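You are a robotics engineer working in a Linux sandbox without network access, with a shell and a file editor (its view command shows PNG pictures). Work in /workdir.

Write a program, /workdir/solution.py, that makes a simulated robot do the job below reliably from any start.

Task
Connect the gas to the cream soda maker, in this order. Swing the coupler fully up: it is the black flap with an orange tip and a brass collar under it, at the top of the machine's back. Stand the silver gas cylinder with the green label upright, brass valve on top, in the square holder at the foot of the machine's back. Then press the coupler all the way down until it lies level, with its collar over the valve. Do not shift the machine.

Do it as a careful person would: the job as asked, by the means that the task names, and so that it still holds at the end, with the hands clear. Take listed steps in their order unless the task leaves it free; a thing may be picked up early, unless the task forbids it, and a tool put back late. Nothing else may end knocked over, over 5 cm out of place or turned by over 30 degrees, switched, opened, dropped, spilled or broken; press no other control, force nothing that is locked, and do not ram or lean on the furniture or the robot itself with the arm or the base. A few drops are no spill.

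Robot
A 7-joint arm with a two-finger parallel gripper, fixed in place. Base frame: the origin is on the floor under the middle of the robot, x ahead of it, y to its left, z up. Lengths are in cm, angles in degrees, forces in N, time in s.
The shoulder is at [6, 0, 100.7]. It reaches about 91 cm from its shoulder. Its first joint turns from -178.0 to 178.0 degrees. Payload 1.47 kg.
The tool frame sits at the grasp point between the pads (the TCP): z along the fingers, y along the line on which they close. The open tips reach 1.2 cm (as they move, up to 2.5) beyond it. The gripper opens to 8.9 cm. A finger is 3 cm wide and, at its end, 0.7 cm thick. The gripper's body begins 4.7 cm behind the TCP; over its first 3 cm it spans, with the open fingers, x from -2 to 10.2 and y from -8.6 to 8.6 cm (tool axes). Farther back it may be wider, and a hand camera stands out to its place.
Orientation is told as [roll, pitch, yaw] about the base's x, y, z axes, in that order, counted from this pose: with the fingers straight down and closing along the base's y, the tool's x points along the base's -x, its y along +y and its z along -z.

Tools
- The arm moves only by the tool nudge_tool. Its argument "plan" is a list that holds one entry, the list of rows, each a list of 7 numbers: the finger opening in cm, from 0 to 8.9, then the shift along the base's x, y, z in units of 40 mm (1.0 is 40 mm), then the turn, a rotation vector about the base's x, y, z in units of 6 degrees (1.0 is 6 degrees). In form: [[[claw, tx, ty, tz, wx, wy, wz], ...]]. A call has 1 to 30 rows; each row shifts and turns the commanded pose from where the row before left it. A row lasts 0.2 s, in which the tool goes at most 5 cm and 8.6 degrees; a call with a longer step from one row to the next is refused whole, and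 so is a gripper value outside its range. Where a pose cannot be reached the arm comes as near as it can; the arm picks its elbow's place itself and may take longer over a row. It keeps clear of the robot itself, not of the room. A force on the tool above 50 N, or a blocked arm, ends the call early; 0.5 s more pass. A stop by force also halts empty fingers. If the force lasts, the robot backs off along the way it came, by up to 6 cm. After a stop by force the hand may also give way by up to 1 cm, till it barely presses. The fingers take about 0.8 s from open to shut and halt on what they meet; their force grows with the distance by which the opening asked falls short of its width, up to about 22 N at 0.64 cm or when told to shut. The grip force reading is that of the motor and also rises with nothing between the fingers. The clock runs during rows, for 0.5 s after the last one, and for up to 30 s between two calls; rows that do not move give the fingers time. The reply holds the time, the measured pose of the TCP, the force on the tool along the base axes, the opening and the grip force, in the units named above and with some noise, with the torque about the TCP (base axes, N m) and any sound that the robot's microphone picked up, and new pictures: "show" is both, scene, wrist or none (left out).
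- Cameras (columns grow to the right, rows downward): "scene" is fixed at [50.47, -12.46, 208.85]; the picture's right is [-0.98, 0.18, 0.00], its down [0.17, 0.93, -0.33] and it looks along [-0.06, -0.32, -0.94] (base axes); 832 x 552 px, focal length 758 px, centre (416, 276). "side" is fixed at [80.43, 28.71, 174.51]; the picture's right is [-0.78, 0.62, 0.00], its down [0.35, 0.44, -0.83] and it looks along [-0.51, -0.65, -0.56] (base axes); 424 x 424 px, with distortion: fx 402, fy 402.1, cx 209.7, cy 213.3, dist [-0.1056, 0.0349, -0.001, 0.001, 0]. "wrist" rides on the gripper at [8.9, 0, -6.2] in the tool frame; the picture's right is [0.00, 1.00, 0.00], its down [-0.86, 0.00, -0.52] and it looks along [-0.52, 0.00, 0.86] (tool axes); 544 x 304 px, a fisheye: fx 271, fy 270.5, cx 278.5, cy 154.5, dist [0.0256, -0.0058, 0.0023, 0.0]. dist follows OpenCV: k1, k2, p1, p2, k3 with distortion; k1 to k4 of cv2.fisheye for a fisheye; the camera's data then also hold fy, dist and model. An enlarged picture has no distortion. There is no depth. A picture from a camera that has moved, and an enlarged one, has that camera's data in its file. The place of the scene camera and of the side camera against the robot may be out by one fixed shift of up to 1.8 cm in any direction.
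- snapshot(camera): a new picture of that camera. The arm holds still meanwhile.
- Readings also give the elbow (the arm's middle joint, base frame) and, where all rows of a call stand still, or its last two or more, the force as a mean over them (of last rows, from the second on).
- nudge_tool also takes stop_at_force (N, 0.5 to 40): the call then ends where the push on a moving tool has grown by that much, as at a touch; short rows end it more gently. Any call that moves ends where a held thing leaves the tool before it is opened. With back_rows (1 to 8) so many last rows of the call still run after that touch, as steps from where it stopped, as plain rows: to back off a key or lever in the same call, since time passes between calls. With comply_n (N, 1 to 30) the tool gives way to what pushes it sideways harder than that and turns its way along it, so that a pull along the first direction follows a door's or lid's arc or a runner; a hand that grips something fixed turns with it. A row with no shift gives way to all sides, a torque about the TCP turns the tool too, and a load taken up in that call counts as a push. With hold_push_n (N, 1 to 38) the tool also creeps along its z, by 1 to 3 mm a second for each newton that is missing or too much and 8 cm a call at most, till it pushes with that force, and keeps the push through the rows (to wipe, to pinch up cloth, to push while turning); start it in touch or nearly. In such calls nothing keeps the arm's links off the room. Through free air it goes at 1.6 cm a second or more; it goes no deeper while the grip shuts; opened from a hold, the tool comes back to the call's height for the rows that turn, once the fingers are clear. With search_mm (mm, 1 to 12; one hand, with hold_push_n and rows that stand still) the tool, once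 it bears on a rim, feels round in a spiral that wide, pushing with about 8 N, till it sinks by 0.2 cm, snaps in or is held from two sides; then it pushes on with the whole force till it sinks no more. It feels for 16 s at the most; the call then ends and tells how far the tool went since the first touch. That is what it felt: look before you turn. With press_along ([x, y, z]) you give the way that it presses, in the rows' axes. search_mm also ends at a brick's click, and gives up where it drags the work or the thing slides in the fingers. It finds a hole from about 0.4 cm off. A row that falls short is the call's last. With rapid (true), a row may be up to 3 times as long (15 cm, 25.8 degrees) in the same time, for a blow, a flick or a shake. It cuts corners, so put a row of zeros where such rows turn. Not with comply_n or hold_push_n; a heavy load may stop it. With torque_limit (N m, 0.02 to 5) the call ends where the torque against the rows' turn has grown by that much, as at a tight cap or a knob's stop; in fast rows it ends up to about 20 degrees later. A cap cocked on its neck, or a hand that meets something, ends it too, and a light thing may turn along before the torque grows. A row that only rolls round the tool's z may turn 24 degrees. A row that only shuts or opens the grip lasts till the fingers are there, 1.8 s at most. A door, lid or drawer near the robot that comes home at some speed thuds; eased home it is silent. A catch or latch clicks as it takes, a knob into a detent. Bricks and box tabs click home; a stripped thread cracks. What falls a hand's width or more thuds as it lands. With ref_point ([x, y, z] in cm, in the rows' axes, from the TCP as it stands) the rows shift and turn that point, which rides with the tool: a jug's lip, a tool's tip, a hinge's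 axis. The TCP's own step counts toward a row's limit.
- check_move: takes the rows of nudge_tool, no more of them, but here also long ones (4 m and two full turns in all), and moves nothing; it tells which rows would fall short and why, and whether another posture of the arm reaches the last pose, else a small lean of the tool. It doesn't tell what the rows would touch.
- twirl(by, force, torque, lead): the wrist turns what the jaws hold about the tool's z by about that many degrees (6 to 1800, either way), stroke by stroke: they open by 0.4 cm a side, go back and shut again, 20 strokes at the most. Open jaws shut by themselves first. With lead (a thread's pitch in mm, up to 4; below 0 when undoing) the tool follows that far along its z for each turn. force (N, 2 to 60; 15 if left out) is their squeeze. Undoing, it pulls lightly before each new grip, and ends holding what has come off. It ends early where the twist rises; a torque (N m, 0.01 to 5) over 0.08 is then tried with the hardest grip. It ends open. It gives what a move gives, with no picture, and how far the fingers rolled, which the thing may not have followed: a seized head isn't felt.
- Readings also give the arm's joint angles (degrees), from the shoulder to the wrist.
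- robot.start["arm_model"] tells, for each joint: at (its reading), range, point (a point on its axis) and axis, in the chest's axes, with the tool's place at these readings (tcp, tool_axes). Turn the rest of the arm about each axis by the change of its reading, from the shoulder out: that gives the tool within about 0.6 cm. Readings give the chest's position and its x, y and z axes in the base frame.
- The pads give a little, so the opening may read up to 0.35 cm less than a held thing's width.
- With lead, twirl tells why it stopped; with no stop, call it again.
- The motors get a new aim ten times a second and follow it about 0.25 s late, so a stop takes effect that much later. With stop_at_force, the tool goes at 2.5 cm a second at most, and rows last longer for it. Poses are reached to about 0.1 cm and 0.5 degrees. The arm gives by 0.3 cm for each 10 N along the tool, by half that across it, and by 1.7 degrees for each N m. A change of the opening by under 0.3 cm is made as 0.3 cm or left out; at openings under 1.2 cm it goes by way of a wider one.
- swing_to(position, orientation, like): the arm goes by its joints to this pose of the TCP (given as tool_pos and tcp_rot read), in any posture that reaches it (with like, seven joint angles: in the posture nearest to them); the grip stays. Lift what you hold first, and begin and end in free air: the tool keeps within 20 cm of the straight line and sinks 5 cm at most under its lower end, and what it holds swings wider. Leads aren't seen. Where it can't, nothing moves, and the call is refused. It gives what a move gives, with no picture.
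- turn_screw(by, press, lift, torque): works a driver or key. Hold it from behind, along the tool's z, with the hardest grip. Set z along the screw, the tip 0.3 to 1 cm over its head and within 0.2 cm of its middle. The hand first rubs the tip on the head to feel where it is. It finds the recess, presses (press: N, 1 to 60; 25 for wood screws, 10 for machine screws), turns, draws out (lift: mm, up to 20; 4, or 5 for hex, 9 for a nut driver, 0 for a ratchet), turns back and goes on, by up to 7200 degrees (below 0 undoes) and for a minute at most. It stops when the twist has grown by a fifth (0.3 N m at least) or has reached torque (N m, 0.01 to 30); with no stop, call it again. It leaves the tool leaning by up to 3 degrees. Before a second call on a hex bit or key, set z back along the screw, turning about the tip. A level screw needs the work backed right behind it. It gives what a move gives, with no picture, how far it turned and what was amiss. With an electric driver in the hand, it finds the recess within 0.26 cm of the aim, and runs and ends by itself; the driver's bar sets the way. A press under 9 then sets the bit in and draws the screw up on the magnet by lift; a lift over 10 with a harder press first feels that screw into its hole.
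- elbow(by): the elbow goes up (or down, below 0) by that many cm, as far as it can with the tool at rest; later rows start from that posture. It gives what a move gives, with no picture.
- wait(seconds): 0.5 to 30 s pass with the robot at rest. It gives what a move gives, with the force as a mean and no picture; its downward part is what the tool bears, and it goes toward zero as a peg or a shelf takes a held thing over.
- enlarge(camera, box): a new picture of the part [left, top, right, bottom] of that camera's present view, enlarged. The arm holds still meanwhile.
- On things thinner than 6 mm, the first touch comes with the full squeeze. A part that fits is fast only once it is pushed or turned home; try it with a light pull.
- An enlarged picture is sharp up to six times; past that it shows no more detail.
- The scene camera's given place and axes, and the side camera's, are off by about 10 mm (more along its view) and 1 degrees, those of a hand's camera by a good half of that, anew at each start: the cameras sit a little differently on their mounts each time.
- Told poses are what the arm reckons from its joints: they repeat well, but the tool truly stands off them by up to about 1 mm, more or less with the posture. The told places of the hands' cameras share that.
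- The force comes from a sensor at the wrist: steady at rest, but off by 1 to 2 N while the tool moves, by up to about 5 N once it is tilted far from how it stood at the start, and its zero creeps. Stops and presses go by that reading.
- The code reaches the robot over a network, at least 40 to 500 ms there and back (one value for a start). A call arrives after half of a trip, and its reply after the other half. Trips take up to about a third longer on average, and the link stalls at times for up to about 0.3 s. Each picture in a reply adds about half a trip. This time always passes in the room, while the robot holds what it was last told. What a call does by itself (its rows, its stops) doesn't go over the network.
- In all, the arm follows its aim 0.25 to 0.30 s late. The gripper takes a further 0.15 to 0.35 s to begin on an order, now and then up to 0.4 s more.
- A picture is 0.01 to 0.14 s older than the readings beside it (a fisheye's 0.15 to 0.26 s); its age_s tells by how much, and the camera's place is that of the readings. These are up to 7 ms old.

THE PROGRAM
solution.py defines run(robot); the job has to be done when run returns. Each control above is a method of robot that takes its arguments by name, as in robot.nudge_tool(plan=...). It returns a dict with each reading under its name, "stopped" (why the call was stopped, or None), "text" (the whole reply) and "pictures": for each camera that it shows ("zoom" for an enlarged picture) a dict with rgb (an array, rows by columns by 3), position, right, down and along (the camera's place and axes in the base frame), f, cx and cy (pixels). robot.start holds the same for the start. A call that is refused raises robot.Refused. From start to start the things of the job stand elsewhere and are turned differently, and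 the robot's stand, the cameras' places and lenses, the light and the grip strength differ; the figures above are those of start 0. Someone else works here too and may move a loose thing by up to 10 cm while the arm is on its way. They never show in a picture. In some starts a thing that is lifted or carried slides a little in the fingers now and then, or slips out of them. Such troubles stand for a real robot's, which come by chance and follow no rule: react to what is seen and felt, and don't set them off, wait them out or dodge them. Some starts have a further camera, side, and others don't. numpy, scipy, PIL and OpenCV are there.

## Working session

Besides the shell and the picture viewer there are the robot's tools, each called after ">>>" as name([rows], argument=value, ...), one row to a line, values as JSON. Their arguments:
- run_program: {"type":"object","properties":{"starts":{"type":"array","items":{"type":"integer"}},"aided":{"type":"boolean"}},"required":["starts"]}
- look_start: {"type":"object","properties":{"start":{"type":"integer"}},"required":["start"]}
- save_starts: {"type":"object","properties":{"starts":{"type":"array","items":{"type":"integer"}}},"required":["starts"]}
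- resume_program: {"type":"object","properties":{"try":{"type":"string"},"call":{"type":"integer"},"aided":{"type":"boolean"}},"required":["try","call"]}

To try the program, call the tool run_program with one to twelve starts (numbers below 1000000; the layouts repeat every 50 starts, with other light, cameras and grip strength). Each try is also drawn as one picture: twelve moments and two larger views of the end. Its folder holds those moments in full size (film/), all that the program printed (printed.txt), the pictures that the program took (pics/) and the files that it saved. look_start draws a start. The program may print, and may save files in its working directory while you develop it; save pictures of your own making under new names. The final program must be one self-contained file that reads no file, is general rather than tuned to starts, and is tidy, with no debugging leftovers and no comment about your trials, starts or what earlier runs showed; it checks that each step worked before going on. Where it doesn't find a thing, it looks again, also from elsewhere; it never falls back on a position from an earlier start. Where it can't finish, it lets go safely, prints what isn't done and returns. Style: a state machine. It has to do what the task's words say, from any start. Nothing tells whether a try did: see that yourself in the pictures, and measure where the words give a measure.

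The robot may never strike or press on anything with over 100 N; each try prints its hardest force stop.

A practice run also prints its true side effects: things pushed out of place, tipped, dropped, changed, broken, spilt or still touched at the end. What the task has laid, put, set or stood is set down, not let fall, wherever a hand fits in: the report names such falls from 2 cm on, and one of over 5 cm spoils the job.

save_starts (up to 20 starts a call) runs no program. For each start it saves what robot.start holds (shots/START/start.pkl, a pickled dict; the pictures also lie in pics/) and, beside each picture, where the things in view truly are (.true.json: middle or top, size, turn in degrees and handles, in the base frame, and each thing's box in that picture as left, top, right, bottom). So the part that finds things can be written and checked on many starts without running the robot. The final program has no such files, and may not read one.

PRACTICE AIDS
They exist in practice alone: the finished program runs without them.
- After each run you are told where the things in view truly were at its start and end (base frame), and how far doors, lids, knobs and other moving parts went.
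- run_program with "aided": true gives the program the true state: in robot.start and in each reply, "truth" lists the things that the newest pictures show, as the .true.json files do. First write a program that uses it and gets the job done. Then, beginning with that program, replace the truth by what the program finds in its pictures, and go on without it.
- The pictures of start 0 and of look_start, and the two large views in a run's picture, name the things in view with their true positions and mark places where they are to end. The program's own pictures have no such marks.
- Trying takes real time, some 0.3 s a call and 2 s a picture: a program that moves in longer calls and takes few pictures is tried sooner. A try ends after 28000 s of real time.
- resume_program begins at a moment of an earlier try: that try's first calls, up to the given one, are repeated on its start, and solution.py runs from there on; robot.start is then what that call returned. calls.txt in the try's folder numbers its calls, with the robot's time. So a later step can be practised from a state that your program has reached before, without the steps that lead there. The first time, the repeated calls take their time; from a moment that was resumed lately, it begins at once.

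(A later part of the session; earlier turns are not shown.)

>>> run_program(starts=[14,17,18,21,22,23,24,25], aided=true)

```text
start 14: the program ran to its end; ended at 164 s after 103 calls; force stops 0; side effects: cylinder tipped; cylinder was dropped, not set down; picture: runs/022_start14/film.png
truly, at the start (base frame, cm): gas cylinder coupler middle [69.0, 15.9, 124.2], turned to -3.0 degrees (shut -3.0, open 110.0); spare gas cylinder middle [47.0, -20.7, 105.0], turned 116.0 degrees; gas cylinder bay top [68.8, 16.7, 92.0], turned 20.0 degrees; soda maker gas button middle [73.0, 5.0, 125.4], slid to -0.0 (shut 0.0, open 0.4); soda maker clamp middle [73.2, 4.4, 117.7], slid to 0.02 (shut 0.0, open 3.8); soda maker middle [71.1, 10.2, 107.5], turned 20.0 degrees
truly, at the end (base frame, cm): gas cylinder coupler middle [71.2, 9.9, 131.5], turned to 110.0 degrees (shut -3.0, open 110.0); spare gas cylinder middle [43.4, 5.0, 93.0], turned 112.0 degrees; gas cylinder bay top [68.8, 16.7, 92.0], turned 20.0 degrees; soda maker gas button middle [73.0, 5.0, 125.4], slid to -0.0 (shut 0.0, open 0.4); soda maker clamp middle [73.2, 4.4, 117.6], slid to 0.03 (shut 0.0, open 3.8)
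truly, parts that move: gas cylinder coupler turns from -3 (shut) to 110 (open) degrees: -3 at the start, -3 to 110 on the way, 110 at the end; soda maker gas button slides from 0 (shut) to 4 (open) mm: -0 at the start, -0 to -0 on the way, -0 at the end; soda maker clamp slides from 0 (shut) to 38 (open) mm: 0.2 at the start, 0.2 to 0.3 on the way, 0.3 at the end
Setback in PICK_UP: the cylinder did not come up with the hand
HOOK dropped rim
Not done: standing the cylinder in the holder; pressing the coupler home.
locate survey assess lift_coupler assess pick_up recover assess pick_up look_around look_around look_around look_around finish

start 17: the program ran to its end; ended at 115 s after 84 calls; force stops 0; side effects: cylinder tipped; picture: runs/022_start17/film.png
truly, at the start (base frame, cm): gas cylinder coupler middle [14.1, 69.0, 124.2], turned to -3.0 degrees (shut -3.0, open 110.0); spare gas cylinder middle [43.9, 65.1, 105.0], turned -174.0 degrees; gas cylinder bay top [13.3, 68.8, 92.0], turned 110.0 degrees
truly, at the end (base frame, cm): gas cylinder coupler middle [20.1, 71.2, 131.5], turned to 110.0 degrees (shut -3.0, open 110.0); spare gas cylinder middle [31.5, 43.5, 93.0], turned -128.0 degrees; gas cylinder bay top [13.3, 68.8, 92.0], turned 110.0 degrees; soda maker gas button middle [25.0, 73.0, 125.4], slid to -0.0 (shut 0.0, open 0.4); soda maker clamp middle [25.6, 73.2, 117.6], slid to 0.03 (shut 0.0, open 3.8); soda maker middle [19.8, 71.1, 107.5], turned 110.0 degrees
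truly, parts that move: gas cylinder coupler turns from -3 (shut) to 110 (open) degrees: -3 at the start, -3 to 110 on the way, 110 at the end; soda maker gas button slides from 0 (shut) to 4 (open) mm: -0 at the start, -0 to -0 on the way, -0 at the end; soda maker clamp slides from 0 (shut) to 38 (open) mm: 0.2 at the start, 0.2 to 0.3 on the way, 0.3 at the end
HOOK dropped topple
Not done: standing the cylinder in the holder; pressing the coupler home.
locate survey assess lift_coupler assess pick_up look_around look_around look_around look_around finish

start 18: the program ran to its end; ended at 122 s after 78 calls; force stops 0; side effects: cylinder tipped; cylinder on the floor; cylinder was dropped, not set down; picture: runs/022_start18/film.png
truly, at the start (base frame, cm): gas cylinder coupler middle [45.9, -51.7, 124.2], turned to -3.0 degrees (shut -3.0, open 110.0); spare gas cylinder middle [19.0, -64.6, 105.0], turned 52.0 degrees; gas cylinder bay top [46.3, -51.0, 92.0], turned -25.0 degrees; notebook middle [53.0, -12.7, 90.6], turned 139.0 degrees
truly, at the end (base frame, cm): gas cylinder coupler middle [43.8, -57.6, 131.5], turned to 109.9 degrees (shut -3.0, open 110.0); spare gas cylinder middle [-32.6, -23.2, 3.0], turned -137.0 degrees; gas cylinder bay top [46.4, -50.9, 92.0], turned -22.0 degrees; soda maker gas button middle [41.9, -62.5, 125.4], slid to -0.0 (shut 0.0, open 0.4); soda maker clamp middle [41.6, -63.1, 117.6], slid to 0.07 (shut 0.0, open 3.8)
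truly, parts that move: gas cylinder coupler turns from -3 (shut) to 110 (open) degrees: -3 at the start, -3 to 110 on the way, 109.9 at the end; soda maker gas button slides from 0 (shut) to 4 (open) mm: -0 at the start, -0 to -0 on the way, -0 at the end; soda maker clamp slides from 0 (shut) to 38 (open) mm: 0.2 at the start, 0.2 to 0.7 on the way, 0.7 at the end; baking chest top drawer slides from 0 (shut) to 406 (open) mm: 0 at the start, 0 to 0 on the way, 0 at the end
HOOK dropped topple
Not done: standing the cylinder in the holder; pressing the coupler home.
locate survey assess lift_coupler assess pick_up look_around look_around look_around look_around finish

start 21: the program ran to its end; ended at 276 s after 180 calls; force stops 0; side effects: none; picture: runs/022_start21/film.png
truly, at the start (base frame, cm): gas cylinder coupler middle [37.5, 53.0, 124.2], turned to -3.0 degrees (shut -3.0, open 110.0); spare gas cylinder middle [45.5, 13.8, 105.0], turned -155.0 degrees; gas cylinder bay top [36.8, 53.3, 92.0], turned 65.0 degrees; soda maker gas button middle [48.1, 48.1, 125.4], slid to -0.0 (shut 0.0, open 0.4); soda maker clamp middle [48.7, 47.8, 117.7], slid to 0.02 (shut 0.0, open 3.8)
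truly, at the end (base frame, cm): gas cylinder coupler middle [38.5, 54.8, 124.4], turned to -0.6 degrees (shut -3.0, open 110.0); spare gas cylinder middle [37.3, 55.1, 107.0], turned -121.0 degrees; gas cylinder bay top [37.8, 55.1, 92.0], turned 70.0 degrees; soda maker gas button middle [49.5, 50.8, 125.4], slid to -0.0 (shut 0.0, open 0.4); soda maker clamp middle [50.1, 50.6, 117.2], slid to 0.44 (shut 0.0, open 3.8); soda maker middle [44.3, 52.7, 107.5], turned 70.0 degrees
truly, parts that move: gas cylinder coupler turns from -3 (shut) to 110 (open) degrees: -3 at the start, -3 to 110 on the way, -0.6 at the end; soda maker gas button slides from 0 (shut) to 4 (open) mm: -0 at the start, -0 to -0 on the way, -0 at the end; soda maker clamp slides from 0 (shut) to 38 (open) mm: 0.2 at the start, 0.2 to 4.4 on the way, 4.4 at the end
HOOK dropped in
Setback in CARRY: the hand was held up (stopped in row 8: the force on the tool changed by as much as was asked; the commanded pose now lies on the row's line, as far along as the tool got)
Setback in RECOVER: the hand was held up (stopped in row 9: the force on the tool changed by as much as was asked; the commanded pose now lies on the row's line, as far along as the tool got)
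Setback in SET_IN: the cylinder has slid out of its place in the fingers
Setback in PRESS_COUPLER: the hand was held up (it fell short)
Done: the gas is connected; the machine is 2.0 cm from where it was.
locate survey assess lift_coupler assess pick_up recover recover assess regrip set_in recover assess regrip set_in assess press_coupler assess press_coupler recover assess lift_coupler assess regrip set_in assess press_coupler assess finish

start 22: the program ran to its end; ended at 140 s after 99 calls; force stops 0; side effects: cylinder is still touched; picture: runs/022_start22/film.png
truly, at the start (base frame, cm): gas cylinder coupler middle [41.1, 42.4, 124.2], turned to -3.0 degrees (shut -3.0, open 110.0); spare gas cylinder middle [39.2, 11.8, 105.0], turned 171.0 degrees; gas cylinder bay top [40.4, 42.7, 92.0], turned 65.0 degrees; soda maker gas button middle [51.6, 37.5, 125.4], slid to -0.0 (shut 0.0, open 0.4); soda maker clamp middle [52.2, 37.2, 117.7], slid to 0.02 (shut 0.0, open 3.8); soda maker middle [46.6, 39.8, 107.5], turned 65.0 degrees
truly, at the end (base frame, cm): gas cylinder coupler middle [46.9, 39.7, 131.5], turned to 109.9 degrees (shut -3.0, open 110.0); spare gas cylinder middle [37.2, 39.3, 117.1], turned -159.0 degrees; soda maker gas button middle [51.6, 37.5, 125.4], slid to -0.0 (shut 0.0, open 0.4); soda maker clamp middle [52.2, 37.2, 117.6], slid to 0.08 (shut 0.0, open 3.8); soda maker middle [46.6, 39.8, 107.5], turned 65.0 degrees; walnut middle [31.9, 62.3, 92.1], turned 69.0 degrees; walnut middle [35.6, 65.2, 92.1], turned 1.0 degrees; walnut middle [28.2, 65.7, 92.1], turned 164.0 degrees; walnut middle [32.0, 66.8, 92.1], turned 44.0 degrees; walnut middle [35.3, 69.2, 92.1], turned 138.0 degrees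; walnut middle [39.2, 69.4, 92.1], turned -127.0 degrees; walnut middle [28.1, 69.8, 92.1], turned -150.0 degrees; walnut middle [31.7, 71.2, 92.1], turned -60.0 degrees; walnut tray middle [32.5, 70.7, 91.7], turned -135.0 degrees; walnut middle [36.6, 72.9, 92.1], turned 133.0 degrees
truly, parts that move: gas cylinder coupler turns from -3 (shut) to 110 (open) degrees: -3 at the start, -3 to 109.9 on the way, 109.9 at the end; soda maker gas button slides from 0 (shut) to 4 (open) mm: -0 at the start, -0 to -0 on the way, -0 at the end; soda maker clamp slides from 0 (shut) to 38 (open) mm: 0.2 at the start, 0.2 to 0.8 on the way, 0.8 at the end
n the row's line, as far along as the tool got)
Setback in RECOVER: the hand was held up (stopped in row 3: the force on the tool changed by as much as was asked; the commanded pose now lies on the row's line, as far along as the tool got)
Setback in RECOVER: the hand was held up (stopped in row 3: the force on the tool changed by as much as was asked; the commanded pose now lies on the row's line, as far along as the tool got)
Setback in RECOVER: the hand was held up (stopped in row 3: the force on the tool changed by as much as was asked; the commanded pose now lies on the row's line, as far along as the tool got)
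The hand could not be cleared: the hand was held up (stopped in row 3: the force on the tool changed by as much as was asked; the commanded pose now lies on the row's line, as far along as the tool got)
Not done: standing the cylinder in the holder; pressing the coupler home.
locate survey assess lift_coupler assess look_around assess pick_up recover recover recover recover recover recover recover recover recover recover recover recover finish

start 23: the program ran to its end; ended at 129 s after 83 calls; force stops 0; side effects: cylinder tipped; cylinder on the floor; cylinder was dropped, not set down; picture: runs/022_start23/film.png
truly, at the start (base frame, cm): gas cylinder coupler middle [64.0, 0.9, 124.2], turned to -3.0 degrees (shut -3.0, open 110.0); spare gas cylinder middle [54.5, -29.0, 105.0], turned -33.0 degrees; gas cylinder bay top [63.8, 1.7, 92.0], turned 20.0 degrees; soda maker gas button middle [68.0, -10.0, 125.4], slid to -0.0 (shut 0.0, open 0.4); soda maker clamp middle [68.2, -10.6, 117.7], slid to 0.02 (shut 0.0, open 3.8); soda maker middle [66.1, -4.8, 107.5], turned 20.0 degrees
truly, at the end (base frame, cm): gas cylinder coupler middle [66.6, -4.6, 131.5], turned to 109.9 degrees (shut -3.0, open 110.0); spare gas cylinder middle [-8.0, -26.8, 3.0], turned 73.0 degrees; gas cylinder bay top [63.8, 2.1, 92.0], turned 23.0 degrees; soda maker gas button middle [68.6, -9.4, 125.4], slid to -0.0 (shut 0.0, open 0.4); soda maker clamp middle [68.9, -10.0, 117.6], slid to 0.09 (shut 0.0, open 3.8)
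truly, parts that move: gas cylinder coupler turns from -3 (shut) to 110 (open) degrees: -3 at the start, -3 to 110 on the way, 109.9 at the end; soda maker gas button slides from 0 (shut) to 4 (open) mm: -0 at the start, -0 to -0 on the way, -0 at the end; soda maker clamp slides from 0 (shut) to 38 (open) mm: 0.2 at the start, 0.2 to 0.9 on the way, 0.9 at the end
HOOK dropped topple
Not done: standing the cylinder in the holder; pressing the coupler home.
locate survey assess lift_coupler assess pick_up look_around look_around look_around look_around finish

start 24: the program ran to its end; ended at 254 s after 141 calls; force stops 0; side effects: none; picture: runs/022_start24/film.png
truly, at the start (base frame, cm): gas cylinder coupler middle [45.9, -44.6, 124.2], turned to -3.0 degrees (shut -3.0, open 110.0); spare gas cylinder middle [10.2, -52.0, 105.0], turned -2.0 degrees; gas cylinder bay top [46.3, -43.9, 92.0], turned -25.0 degrees; notebook middle [53.0, -5.7, 90.6], turned 139.0 degrees
truly, at the end (base frame, cm): gas cylinder coupler middle [45.9, -44.6, 124.4], turned to -0.7 degrees (shut -3.0, open 110.0); spare gas cylinder middle [46.0, -44.0, 107.0], turned 20.0 degrees; soda maker gas button middle [41.0, -55.2, 125.4], slid to -0.0 (shut 0.0, open 0.4); soda maker clamp middle [40.7, -55.8, 117.6], slid to 0.07 (shut 0.0, open 3.8); soda maker middle [43.3, -50.2, 107.5], turned -25.0 degrees
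truly, parts that move: gas cylinder coupler turns from -3 (shut) to 110 (open) degrees: -3 at the start, -3 to 110 on the way, -0.7 at the end; soda maker gas button slides from 0 (shut) to 4 (open) mm: -0 at the start, -0 to -0 on the way, -0 at the end; soda maker clamp slides from 0 (shut) to 38 (open) mm: 0.2 at the start, 0.2 to 0.7 on the way, 0.7 at the end; baking chest top drawer slides from 0 (shut) to 406 (open) mm: 0 at the start, 0 to 0 on the way, 0 at the end
Setback in CARRY: the hand was held up (it fell short)
Setback in SET_IN: the cylinder has slid out of its place in the fingers
Setback in REGRIP: the cylinder did not come up with the hand
Done: the gas is connected; the machine is 0.0 cm from where it was.
locate survey assess lift_coupler assess pick_up recover assess pick_up carry set_in recover assess regrip recover assess regrip set_in assess press_coupler assess finish

start 25: the program ran to its end; ended at 108 s after 83 calls; force stops 0; side effects: cylinder was dropped, not set down; picture: runs/022_start25/film.png
truly, at the start (base frame, cm): gas cylinder coupler middle [37.5, 53.0, 124.2], turned to -3.0 degrees (shut -3.0, open 110.0); spare gas cylinder middle [49.0, 24.4, 105.0], turned 9.0 degrees; gas cylinder bay top [36.8, 53.3, 92.0], turned 65.0 degrees; soda maker gas button middle [48.1, 48.1, 125.4], slid to -0.0 (shut 0.0, open 0.4); soda maker clamp middle [48.7, 47.8, 117.7], slid to 0.02 (shut 0.0, open 3.8)
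truly, at the end (base frame, cm): gas cylinder coupler middle [43.4, 50.3, 131.5], turned to 110.0 degrees (shut -3.0, open 110.0); spare gas cylinder middle [36.9, 53.3, 107.0], turned 1.0 degrees; soda maker gas button middle [48.1, 48.1, 125.4], slid to -0.0 (shut 0.0, open 0.4); soda maker clamp middle [48.7, 47.8, 117.6], slid to 0.04 (shut 0.0, open 3.8)
truly, parts that move: gas cylinder coupler turns from -3 (shut) to 110 (open) degrees: -3 at the start, -3 to 110 on the way, 110 at the end; soda maker gas button slides from 0 (shut) to 4 (open) mm: -0 at the start, -0 to -0 on the way, -0 at the end; soda maker clamp slides from 0 (shut) to 38 (open) mm: 0.2 at the start, 0.2 to 0.4 on the way, 0.4 at the end
HOOK dropped in
Not done: standing the cylinder in the holder; pressing the coupler home.
locate survey assess lift_coupler assess pick_up look_around look_around look_around look_around finish
```

```bash
cd /workdir/dev; ls; wc -l src/*.py; cat build.sh; ls /workdir; ls /workdir/runs 2>/dev/null | tail -20
```

```text
a.png
b.png
build.sh
c.png
common.py
dbg.py
dig.py
e1.py
e2.py
e3.py
e4.py
e5.py
ed.py
f1.txt
f2.txt
f3.py
f4.py
fake.py
fitmodel.py
k1.py
k2.py
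k3.py
k4.py
k5.py
lg.py
m5.pkl
ov.py
push.py
sol.py
src
src_old
sw.npy
sw.py
sw2.py
sw3.py
sw4.py
sw5.py
t1.py
t2.py
t3.py
t4.py
t5.py
t5_0.pkl
t5_1.pkl
t6.py
t7.py
v1.py
v2.py
xlib.py
  126 src/a_geometry.py
  250 src/b_shapes.py
  353 src/c_arm.py
  387 src/d_vision.py
  552 src/e_job.py
 1668 total
#!/bin/sh
cd /workdir/dev; cat src/*.py > sol.py; cat sol.py dbg.py > ../solution.py; [ -n "$1" ] && echo "HOOK.update($1)" >> ../solution.py; python -c "import ast;ast.parse(open('/workdir/solution.py').read())"
__pycache__
dev
pics
runs
shots
solution.py
start0
018_start4
018_start5
018_start6
018_start7
018_start8
019_start6
020_start6
021_start10
021_start11
021_start12
021_start15
021_start9
022_start14
022_start17
022_start18
022_start21
022_start22
022_start23
022_start24
022_start25
```

```bash
cd /workdir/dev; cat src/e_job.py
```

```text
# ------------------------------------------------------------------------------------------------
# Poses and routes, in the machine frame
# ------------------------------------------------------------------------------------------------

# Places of the cylinder's foot: its seat, and the way in over the holder's rim from the side.
SEAT = np.array([0, 0.1, HOLDER_FLOOR])
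OVER_SEAT = SEAT + (HOLDER_RIM + 3 - HOLDER_FLOOR) * Z
BESIDE_HOLDER = np.array([-14.5, 1.2, 0])
WAY_IN = (BESIDE_HOLDER + OVER_SEAT[2] * Z, OVER_SEAT + 1.1 * Y, OVER_SEAT)
CARRY_HEIGHT = 3.5
WAY_UP = np.linspace(BESIDE_HOLDER + CARRY_HEIGHT * Z, WAY_IN[0], 5)

# Headings of the fingers: anywhere, in the holder (clear of the column), and at the coupler.
ANY_HEADINGS = range(-130, 71, 10)
SEAT_HEADINGS = (-72, -81, -90, -100)
PUSH_HEADINGS = (-15, -3, 9)

# Stops on the way to a grip, as distances behind it and above it.
SIDE_APPROACH = ((12, 20), (10, 11), (8, 4), (4, 1.5), (0, 0))
SEAT_APPROACH = ((7, 10), (6, 0), (0, 0))
TOP_APPROACH = ((9, 0), (5.5, 0), (0, 0))

# Open places to stand the cylinder on if it has fallen over.
STANDING_PLACES = np.array([(-17, -5, 0), (-23, -12, 0)])

# Places for the hand camera, with the rolls to choose from, and what it looks at from there.
SURVEY_TARGET = (0, -5, 21)
SURVEY_STOPS = ((((-33, 8, 44), (-32, -4, 44)), (165, -165)),
                (((-22, 16, 48), (-27, 0, 48), (-25, -14, 48)), (85, -85)),
                (((-25, -12, 52), (-16, 19, 52)), (0,)))
VANTAGES = (((-32, 8, 54), (-26, 6, 0)), ((-30, -12, 55), (-20, -22, 0)),
            ((-18, 20, 55), (-10, 20, 0)), ((-16, -8, 62), (8, -12, 0)))


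def viewpoint(place, target, roll=0.0):
    """The tool pose that puts the hand camera at a place, looking at a target."""
    line = unit(np.subtract(target, place))
    axes = aim(heading_of(line), tilt_of(line) - 90, roll) @ turn(Y, 31)
    return Pose(place - axes @ HAND_CAMERA, axes)


def pusher(angle, radius, heading):
    """The tool pose with the shut fingertips at a polar place about the coupler's hinge."""
    return Pose(HINGE + turn(X, angle) @ [0.6, radius, 0], aim(heading, 8)).backed(2.5)


def lifting_arc(coupler_angle):
    """Polar places that bring the fingertips under the coupler's tip and nearly to its stop."""
    angles = (*np.arange(min(coupler_angle - 16, 88), 99, 6), 99)
    return [(angle, np.interp(angle, (0, 45), (10.8, 11.2))) for angle in angles]


def hold_at(height, dip, roll=0.0):
    """The cylinder in the tool frame when it is gripped at a height, the fingers dipped."""
    return Cylinder([0.4, 0, -height]).placed(Pose(np.zeros(3), aim(0, dip, roll)).inverse())


SIDE_HOLD = hold_at(17, 15)
BALANCED_HOLDS = [hold_at(13.5, dip, roll) for dip, roll in ((5, 0), (5, 180), (20, 180))]
DRAGGING_HOLDS = [hold_at(height, dip, roll) for height in (4, 9, 13.5, 18, 21)
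                  for dip, roll in ((0, 0), (-20, 0), (0, 180), (20, 180))]


def gripping(hold, cylinder, direction):
    """The tool pose that has the cylinder in a hold, with the fingers coming along a direction."""
    axes = basis(cylinder.axis, direction) @ basis(hold.axis, Z).T
    return Pose(cylinder.foot - axes @ hold.foot, axes)


def holding(hold, foot, heading):
    """The tool pose that holds the cylinder upright with its foot at a place."""
    return gripping(hold, Cylinder(foot), turn(Z, heading) @ X)


def approach(grip, stops):
    return [grip.backed(back).shifted(up * Z) for back, up in stops]


def room_beside_machine(feet):
    return PLATE.distance(feet * [1, 1, 0] + Z) - RADIUS


def carry_route(start):
    """Places for the foot on a low way round the machine to beside the holder."""
    start, lane = start * [1, 1, 0], BESIDE_HOLDER[0]
    front, back = PLATE.low[1] - 7, PLATE.high[1] + 7
    for corners in ([], [(lane, front)], [(lane, back)], [(start[0], front), (lane, front)],
                    [(start[0], back), (lane, back)], [(lane, start[1])]):
        places = [start, *((x, y, 0) for x, y in corners), BESIDE_HOLDER]
        low = [Pose(place + CARRY_HEIGHT * Z) for place in places]
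        room = room_beside_machine(np.array([pose.p for pose in subdivide(low, 1.0, 1.0)]))
        if room.min() > min(room[0] - 0.3, 3.0):
            return [pose.p for pose in subdivide(low, 3.0, 1.0)]
    raise Setback("there is no way round the machine from where the cylinder stands")


# ------------------------------------------------------------------------------------------------
# The job, as a state machine
# ------------------------------------------------------------------------------------------------

class State(Enum):
    """Each state is handled by the method of Job that bears its name."""

    LOCATE = auto()
    SURVEY = auto()
    ASSESS = auto()
    LOOK_AROUND = auto()
    LIFT_COUPLER = auto()
    STAND_UP = auto()
    DRAG_OUT = auto()
    PICK_UP = auto()
    CARRY = auto()
    REGRIP = auto()
    SET_IN = auto()
    PRESS_COUPLER = auto()
    RECOVER = auto()
    FINISH = auto()


class Job:
    """Does the job; ASSESS looks at what each step has achieved and picks the next one."""

    MOST_VISITS = {State.ASSESS: 30, State.RECOVER: 12, State.LOOK_AROUND: 10, State.LOCATE: 10,
                   State.PICK_UP: 8, State.SET_IN: 8}
    UP_FROM, LEVEL_BELOW = COUPLER_OPEN - 2.5, 0.4
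    RELEASED = 7.7

    def __init__(self, robot):
        self.robot, self.arm = robot, Arm(robot)
        self.eyes = Eyes(robot, self.arm)
        self.visits = Counter()
        self.machine = self.first_seen = None
        self.cylinder = None      # where it rests, while that is known
        self.hold = None          # the cylinder in the tool frame, while it is held
        self.route = []           # the arm's options at each stage of the carry
        self.aim_off = np.zeros(3)
        self.was_up = self.seated = self.connected = False
        self.presses = 0

    def run(self):
        state = State.LOCATE
        while state is not State.FINISH:
            self.visits[state] += 1
            if self.visits[state] > self.MOST_VISITS.get(state, 5):
                break
            try:
                state = getattr(self, state.name.lower())()
            except (Setback, self.robot.Refused) as setback:
                print(f"Setback in {state.name}: {setback}")
                state = State.RECOVER
        self.finish()

    # The states

    def locate(self):
        """Finds the machine, and if it can the cylinder, from afar."""
        self.machine = self.cylinder = None
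        for camera in (*self.eyes.fixed, "wrist"):
            view, = self.eyes.look(camera)
            self.machine = find_machine(view)
            if self.machine:
                self.cylinder = find_cylinder([view], self.machine)
                return State.SURVEY
        return State.LOOK_AROUND

    def survey(self):
        """Pictures the machine with the hand camera at several rolls, to fix it and the cameras."""
        pictures = []
        self.rise()
        for places, rolls in SURVEY_STOPS:
            self.go_to_any([self.machine.frame @ viewpoint(place, SURVEY_TARGET, roll)
                            for place in places for roll in rolls])
            pictures += map(self.eyes.take, ["wrist"] if pictures else self.eyes.boxes)
        self.go_beside(lifting_arc(COUPLER_SHUT))
        pictures += map(self.eyes.take, self.eyes.boxes)
        self.machine = self.first_seen = self.eyes.calibrate(pictures, self.machine, self.loose())
        return State.ASSESS

    def assess(self):
        """Sees how the machine, the coupler and the cylinder stand, and picks the next step."""
        views = self.eyes.look()
        machine = track_body(views, self.machine, self.loose())
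        machine = machine and track_coupler(views, machine, self.loose())
        if machine is None:
            return State.LOOK_AROUND
        self.machine = machine
        is_up = machine.angle > self.UP_FROM
        self.was_up |= is_up
        self.cylinder = self.in_holder(views) if self.was_up else None
        if self.cylinder and self.seated:
            self.connected = self.presses > 0 and machine.angle < self.LEVEL_BELOW
            if self.connected:
                return State.FINISH
            if self.presses < 2:
                return State.PRESS_COUPLER
            self.seated = False
        if self.cylinder:
            return State.REGRIP if is_up else State.LIFT_COUPLER
        self.cylinder = find_cylinder(views, machine)
        if self.cylinder is None and self.was_up:
            return State.LOOK_AROUND
        self.seated = False
        if not is_up:
            return State.LIFT_COUPLER
        return State.STAND_UP if self.cylinder.lies else State.PICK_UP

    def look_around(self):
        """Takes the hand camera to the next vantage, which also uncovers what the arm hid."""
        count = self.visits[State.LOOK_AROUND] - 1
        if self.machine:
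            frame, (place, target) = self.machine.frame, VANTAGES[count % len(VANTAGES)]
        else:
            bearing = (0, 45, -45, 90, -90)[count % 5]
            frame = Pose(self.arm.kinematics.shoulder * [1, 1, 0], turn(Z, bearing))
            place, target = (35, 0, TABLE_HEIGHT + 65), (62, 0, TABLE_HEIGHT + 20)
        self.rise()
        self.go_to_any([frame @ viewpoint(place, target, roll) for roll in (0, 45, -45, 90, -90)])
        return State.ASSESS if self.first_seen else State.LOCATE

    def lift_coupler(self):
        """Swings the coupler up with the fingertips under its tip, and eases it onto its stop."""
        arm = self.arm
        arm.set_fingers(0)
        arc = self.go_beside(lifting_arc(self.machine.angle))
        self.check_machine()
        at_stop, off = (self.machine.frame @ pusher(angle, 11.2, self.heading())
                        for angle in (104, 96))
        arm.move(arc[:1], 5, stop_at_force=6)
        arm.move(arc[1:], 4)
        arm.line([at_stop], 1, stop_at_force=3)
        arm.move([off], 4)
        self.withdraw()
        return State.ASSESS

    def stand_up(self):
        """Takes a lying cylinder by its middle from above and stands it beside the machine."""
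        arm, frame = self.arm, self.machine.frame
        if not self.take_lying(BALANCED_HOLDS, 8 * Z):
            return State.DRAG_OUT
        self.lift(8)
        planner = self.near_planner(2 * RADIUS)
        ways_down = ([frame @ holding(self.hold, place + up * Z, heading) for up in (8, 0)]
                     for place in STANDING_PLACES for heading in ANY_HEADINGS)
        arm.travel(self.planner(), either(onward(planner.along(way)) for way in ways_down))
        self.put_down()
        return State.ASSESS

    def drag_out(self):
        """Drags a lying cylinder into the open by any part of it that the hand can get at."""
        arm, frame = self.arm, self.machine.frame
        way = STANDING_PLACES[0] - frame.into(self.cylinder.at(LENGTH / 2)) * [1, 1, 0]
        drag = frame.R @ (11 * (-X if way[0] < -4 else unit(way)))
        if not self.take_lying(DRAGGING_HOLDS, drag):
            raise Setback("the hand cannot get at the fallen cylinder")
        arm.move([arm.commanded.shifted(0.6 * Z)], 3)
        arm.line([arm.commanded.shifted(drag)], 2.5, stop_at_force=9)
        arm.line([arm.commanded.shifted(-3 * Z)], 1.5, stop_at_force=3)
        self.let_go()
        return State.ASSESS

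    def pick_up(self):
        """Grips the standing cylinder from a side that lets the arm go on to the holder."""
        arm, frame = self.arm, self.machine.frame
        foot = frame.into(self.cylinder.foot)
        arm.set_fingers(WIDE_OPEN)
        self.route = self.plan_carry(foot)
        lifted, planner = onward(sum(self.route, [])), self.near_planner(WIDE_OPEN)
        outward, goals = heading_of(foot - frame.into(arm.kinematics.shoulder)), []
        for heading in ANY_HEADINGS:
            stops = approach(frame @ holding(SIDE_HOLD, foot, heading), SIDE_APPROACH)
            goals.append(onward([*planner.along(stops), lifted], abs(wrap(heading - outward))))
        arm.travel(self.planner(), either(goals))
        self.take(SIDE_HOLD, SIDE_APPROACH)
        self.lift(CARRY_HEIGHT)
        return State.CARRY

    def carry(self):
        """Brings the cylinder low round the machine, up beside the holder and over its rim."""
        low, rising = self.route
        self.arm.follow(self.planner(), [*low, onward(rising)])
        self.check_machine()
        self.arm.follow(self.planner(), rising[1:])
        self.check_hold()
        self.arm.move([self.carrying(foot) for foot in WAY_IN], 7)
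        return State.SET_IN

    def regrip(self):
        """Lifts a cylinder that is in the holder but was not set down well there."""
        arm, frame = self.arm, self.machine.frame
        arm.set_fingers(self.RELEASED)
        planner, foot = self.near_planner(), frame.into(self.cylinder.foot)
        ways_in = (approach(frame @ holding(SIDE_HOLD, foot, heading), SEAT_APPROACH)
                   for heading in SEAT_HEADINGS[1:])
        arm.travel(self.planner(), either(onward(planner.along(way)) for way in ways_in))
        self.take(SIDE_HOLD, SEAT_APPROACH)
        self.lift(1.5)
        return State.SET_IN

    def set_in(self):
        """Lowers the cylinder until the holder's floor bears it, and lets go."""
        arm, frame = self.arm, self.machine.frame
        over_seat = self.carrying(SEAT * [1, 1, 0] + self.aim_off + self.foot()[2] * Z)
        if norm(over_seat.p - arm.commanded.p) > 0.1:
            arm.move([over_seat], 3)
        hanging = arm.torque
        self.lower(HOLDER_FLOOR)
        lowered_to = self.foot()[2]
        self.check_hold()
        if self.foot()[2] > HOLDER_RIM - 4:
            toward_rim = np.cross(Z, arm.torque - hanging) @ frame.R
            self.aim_off -= 0.6 * unit(toward_rim)
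            arm.move([arm.commanded.shifted(2 * Z)], 4)
            return State.SET_IN
        self.seated, self.presses = lowered_to - self.foot()[2] < 1.8, 0
        self.let_go()
        return State.ASSESS

    def press_coupler(self):
        """Swings the coupler down with the fingertips behind its tip, then presses it home."""
        arm = self.arm
        arm.set_fingers(0)
        angles = np.linspace(max(self.machine.angle + 25, 28), 22, 20)
        arc = self.go_beside([(angle, 10.2) for angle in angles])
        self.check_machine()
        arm.move(arc[:1], 5, stop_at_force=6)
        arm.move(arc[1:], 4)
        arm.line([arc[-1].shifted(-5.5 * Z)], 1.2, stop_at_force=(22, 40)[self.presses])
        self.presses += 1
        arm.move([arc[-1]], 5)
        self.withdraw()
        return State.ASSESS

    def recover(self):
        """Frees the hand after a setback, so that the job can be taken up again."""
        self.arm.unlucky.append(self.arm.set_out_from)
        self.clear_hand()
        return State.ASSESS if self.first_seen else State.LOCATE

    def finish(self):
        """Lets go safely if the job is not complete, and tells what is left."""
        if self.connected:
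            shifted = norm(self.machine.frame.p - self.first_seen.frame.p)
            print(f"Done: the gas is connected; the machine is {shifted:.1f} cm from where it was.")
            return
        try:
            self.clear_hand()
        except (Setback, self.robot.Refused) as setback:
            print(f"The hand could not be cleared: {setback}")
        steps = {"swinging the coupler up": self.was_up,
                 "standing the cylinder in the holder": self.seated,
                 "pressing the coupler home": False}
        print("Not done: " + "; ".join(step for step, done in steps.items() if not done) + ".")

    # Looking

    def loose(self):
        """The cylinder as an obstacle, if its place is known."""
        if self.hold:
            return [self.hold.placed(self.arm.pose).balls()]
        return [self.cylinder.balls()] if self.cylinder else []

    def heading(self):
        """The heading of the fingers in the machine frame."""
        return heading_of(self.arm.commanded.R[:, 2] @ self.machine.frame.R)

    def foot(self):
        """The held cylinder's foot in the machine frame."""
        return self.machine.frame.into(self.arm.commanded.out(self.hold.foot))

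    def in_holder(self, views):
        """The cylinder, if it stands upright in the holder."""
        seat = self.machine.frame.out(SEAT)
        found = confirm_cylinder(views, self.machine, Cylinder(seat))
        return found if found and np.abs(self.machine.frame.into(found.foot)).max() < 2.1 else None

    def check_machine(self):
        """Makes sure that the machine has not been moved since the next move was planned."""
        if track_body(self.eyes.look(), self.machine, self.loose()) is not self.machine:
            raise Setback("the machine does not show where it was")

    def check_grip(self):
        if abs(self.arm.opening - 2 * RADIUS) > 0.5:
            raise Setback("the cylinder is not in the fingers")

    def holds_well(self):
        """Takes account of how the cylinder has slid or tipped; False if that is by too much."""
        reading = measure_slide(*self.eyes.look("wrist"), self.arm.pose, SIDE_HOLD)
        if reading is None:
            return False
        slide, tip = reading
        move = shift(-slide * SIDE_HOLD.axis) + spin(tip * Y) * (abs(tip) > 3)
        self.hold = displaced(SIDE_HOLD, np.zeros(3), move)
        return slide < 4.5 and abs(tip) < 8

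    def check_hold(self):
        if not self.holds_well():
            raise Setback("the cylinder has slid out of its place in the fingers")
        self.check_grip()

    # Planning

    def planner(self):
        """Plans free ways; they stay high while something stands at an unknown place."""
        hand = HAND + fingers(self.arm.opening)
        if self.hold:
            return Planner(self.arm.kinematics, [self.machine], hand + self.hold.balls())
        obstacles = [self.machine, *self.loose()] if self.machine else []
        return Planner(self.arm.kinematics, obstacles, hand, 22 if self.cylinder else 38)

    def near_planner(self, opening=None):
        """Plans ways to and with the cylinder; without an opening the fingers may touch things."""
        hand = HAND + fingers(opening) if opening else HAND
        return Planner(self.arm.kinematics, [self.machine], hand)

    def plan_carry(self, start):
        """The arm's options at each stage from where the cylinder stands into its seat."""
        frame, planner = self.machine.frame, self.near_planner(2 * RADIUS)
        low, rising = ([planner.among([frame @ holding(SIDE_HOLD, foot, h) for h in ANY_HEADINGS])
                        for foot in feet] for feet in (carry_route(start), WAY_UP))
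        ways_in = ([frame @ holding(SIDE_HOLD, foot, heading) for foot in (*WAY_IN, SEAT)]
                   for heading in SEAT_HEADINGS)
        last = either(onward(self.near_planner().along(way)) for way in ways_in)
        turns_on_the_spot = 4
        return (low[:1] * turns_on_the_spot + low,
                rising + rising[-1:] * turns_on_the_spot + [last])

    def carrying(self, foot):
        """The pose that holds the cylinder upright at a place, at the present heading."""
        return self.machine.frame @ holding(self.hold, foot, self.heading())

    # Moving

    def go_to_any(self, poses):
        planner = self.planner()
        self.arm.travel(planner, planner.among(poses))

    def go_beside(self, places):
        """Goes to the side of the first polar place, and gives the poses through all of them."""
        frame, planner = self.machine.frame, self.near_planner()

        def arc(heading):
            return [frame @ pusher(angle, radius, heading) for angle, radius in places]

        if self.cylinder is None:
            self.rise()
        ways = ([poses[0].backed(12), *poses] for poses in map(arc, PUSH_HEADINGS))
        self.arm.travel(self.planner(), either(onward(planner.along(way)) for way in ways))
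        return arc(self.heading())

    def go_while_clear(self, corners):
        """Goes straight through the corners while the hand's body is clear and in easy reach."""
        arm = self.arm
        planner = Planner(arm.kinematics, [self.machine] if self.machine else [], HAND)
        needed = min(planner.hand_gap(arm.commanded), 2.0) - 0.3

        def clear(pose):
            elbow_bends = arm.kinematics.postures(pose)[:, 3]
            return planner.hand_gap(pose) > needed and np.any(elbow_bends > 30)

        steps = subdivide([arm.commanded, *corners], 1.5, 3.0)[1:]
        arm.line(list(itertools.takewhile(clear, steps)), 8)

    def rise(self):
        """Lifts the hand above the height of the cylinder."""
        pose = self.arm.commanded
        if pose.p[2] < TABLE_HEIGHT + 39:
            self.go_while_clear([pose.shifted((TABLE_HEIGHT + 40 - pose.p[2]) * Z)])

    def withdraw(self, stops=((6, 0), (12, 3))):
        self.go_while_clear(approach(self.arm.commanded, stops))

    def take(self, hold, stops):
        """Closes in on the cylinder, looking anew at each stop, and grips it."""
        arm = self.arm
        for count, stop in enumerate(stops[1:]):
            needed = 0.4 if count == 0 or self.cylinder.lies else 0.55
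            views = self.eyes.look("wrist")
            self.cylinder = confirm_cylinder(views, self.machine, self.cylinder, 1.0, needed)
            if self.cylinder is None:
                raise Setback("the cylinder is no longer where it was")
            arm.move(approach(gripping(hold, self.cylinder, arm.commanded.R[:, 2]), [stop]), 5)
        self.cylinder, self.hold = None, hold
        arm.set_fingers(0)
        self.check_grip()

    def take_lying(self, holds, next_shift):
        """Grips the lying cylinder in one of the holds; False if the arm can take none of them."""
        arm, cylinder, planner = self.arm, self.cylinder, self.near_planner(WIDE_OPEN)
        ways, goals = [], []
        for hold, roll in itertools.product(holds, (0, -12, 12)):
            grip = gripping(hold, cylinder, turn(cylinder.axis, roll) @ -Z)
            stops = approach(grip, TOP_APPROACH)
            ways.append((hold, stops[0]))
            goals.append(onward(planner.along([*stops, grip.shifted(next_shift)]), 3 * abs(roll)))
        if len(either(goals).cost) == 0:
            return False
        arm.set_fingers(WIDE_OPEN)
        arm.travel(self.planner(), either(goals))
        self.take(next(hold for hold, above in ways if arm.is_at(above)), TOP_APPROACH)
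        return True

    def lift(self, height):
        arm = self.arm
        unloaded = arm.force[2]
        arm.move([arm.commanded.shifted(height * Z)], 5)
        self.check_grip()
        if unloaded - arm.force[2] < 4:
            raise Setback("the cylinder did not come up with the hand")

    def lower(self, floor):
        """Lowers the held cylinder until something bears it; a stop above the floor is tried again."""
        arm = self.arm
        goal = arm.commanded.shifted((floor - 2 - self.foot()[2]) * Z)
        for _ in range(6):
            before = self.foot()[2]
            if arm.line([goal], 2.5, stop_at_force=4):
                raise Setback("nothing bears the cylinder")
            if arm.opening < 1:
                raise Setback("the cylinder slipped out of the fingers")
            if self.foot()[2] < floor + 0.6 or self.foot()[2] > before - 0.6:
                return
        raise Setback("the cylinder does not go down freely")

    def let_go(self):
        self.cylinder, self.hold = self.hold.placed(self.arm.pose), None
        self.arm.set_fingers(self.RELEASED)
        self.withdraw(SEAT_APPROACH[1::-1])

    def put_down(self):
        """Sets the held cylinder down, in the holder or else clear of the machine, and lets go."""
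        foot = self.foot()
        if room_beside_machine(foot) < 0 and foot[2] > HOLDER_RIM - 4:
            over = [foot * [1, 1, 0] + max(foot[2], OVER_SEAT[2]) * Z, WAY_IN[0]]
            self.arm.move([self.carrying(place) for place in over], 2.5, stop_at_force=6)
        self.lower(0.0)
        self.let_go()

    def clear_hand(self):
        """Puts down whatever is still in the fingers, and draws the hand back."""
        self.arm.settle()
        if self.hold and 1 < self.arm.opening < 2 * RADIUS + 0.5:
            self.holds_well()
            self.put_down()
            return
        if self.hold:
            self.hold = None
            self.arm.set_fingers(self.RELEASED)
        self.withdraw()


def run(robot):
    Job(robot).run()
```

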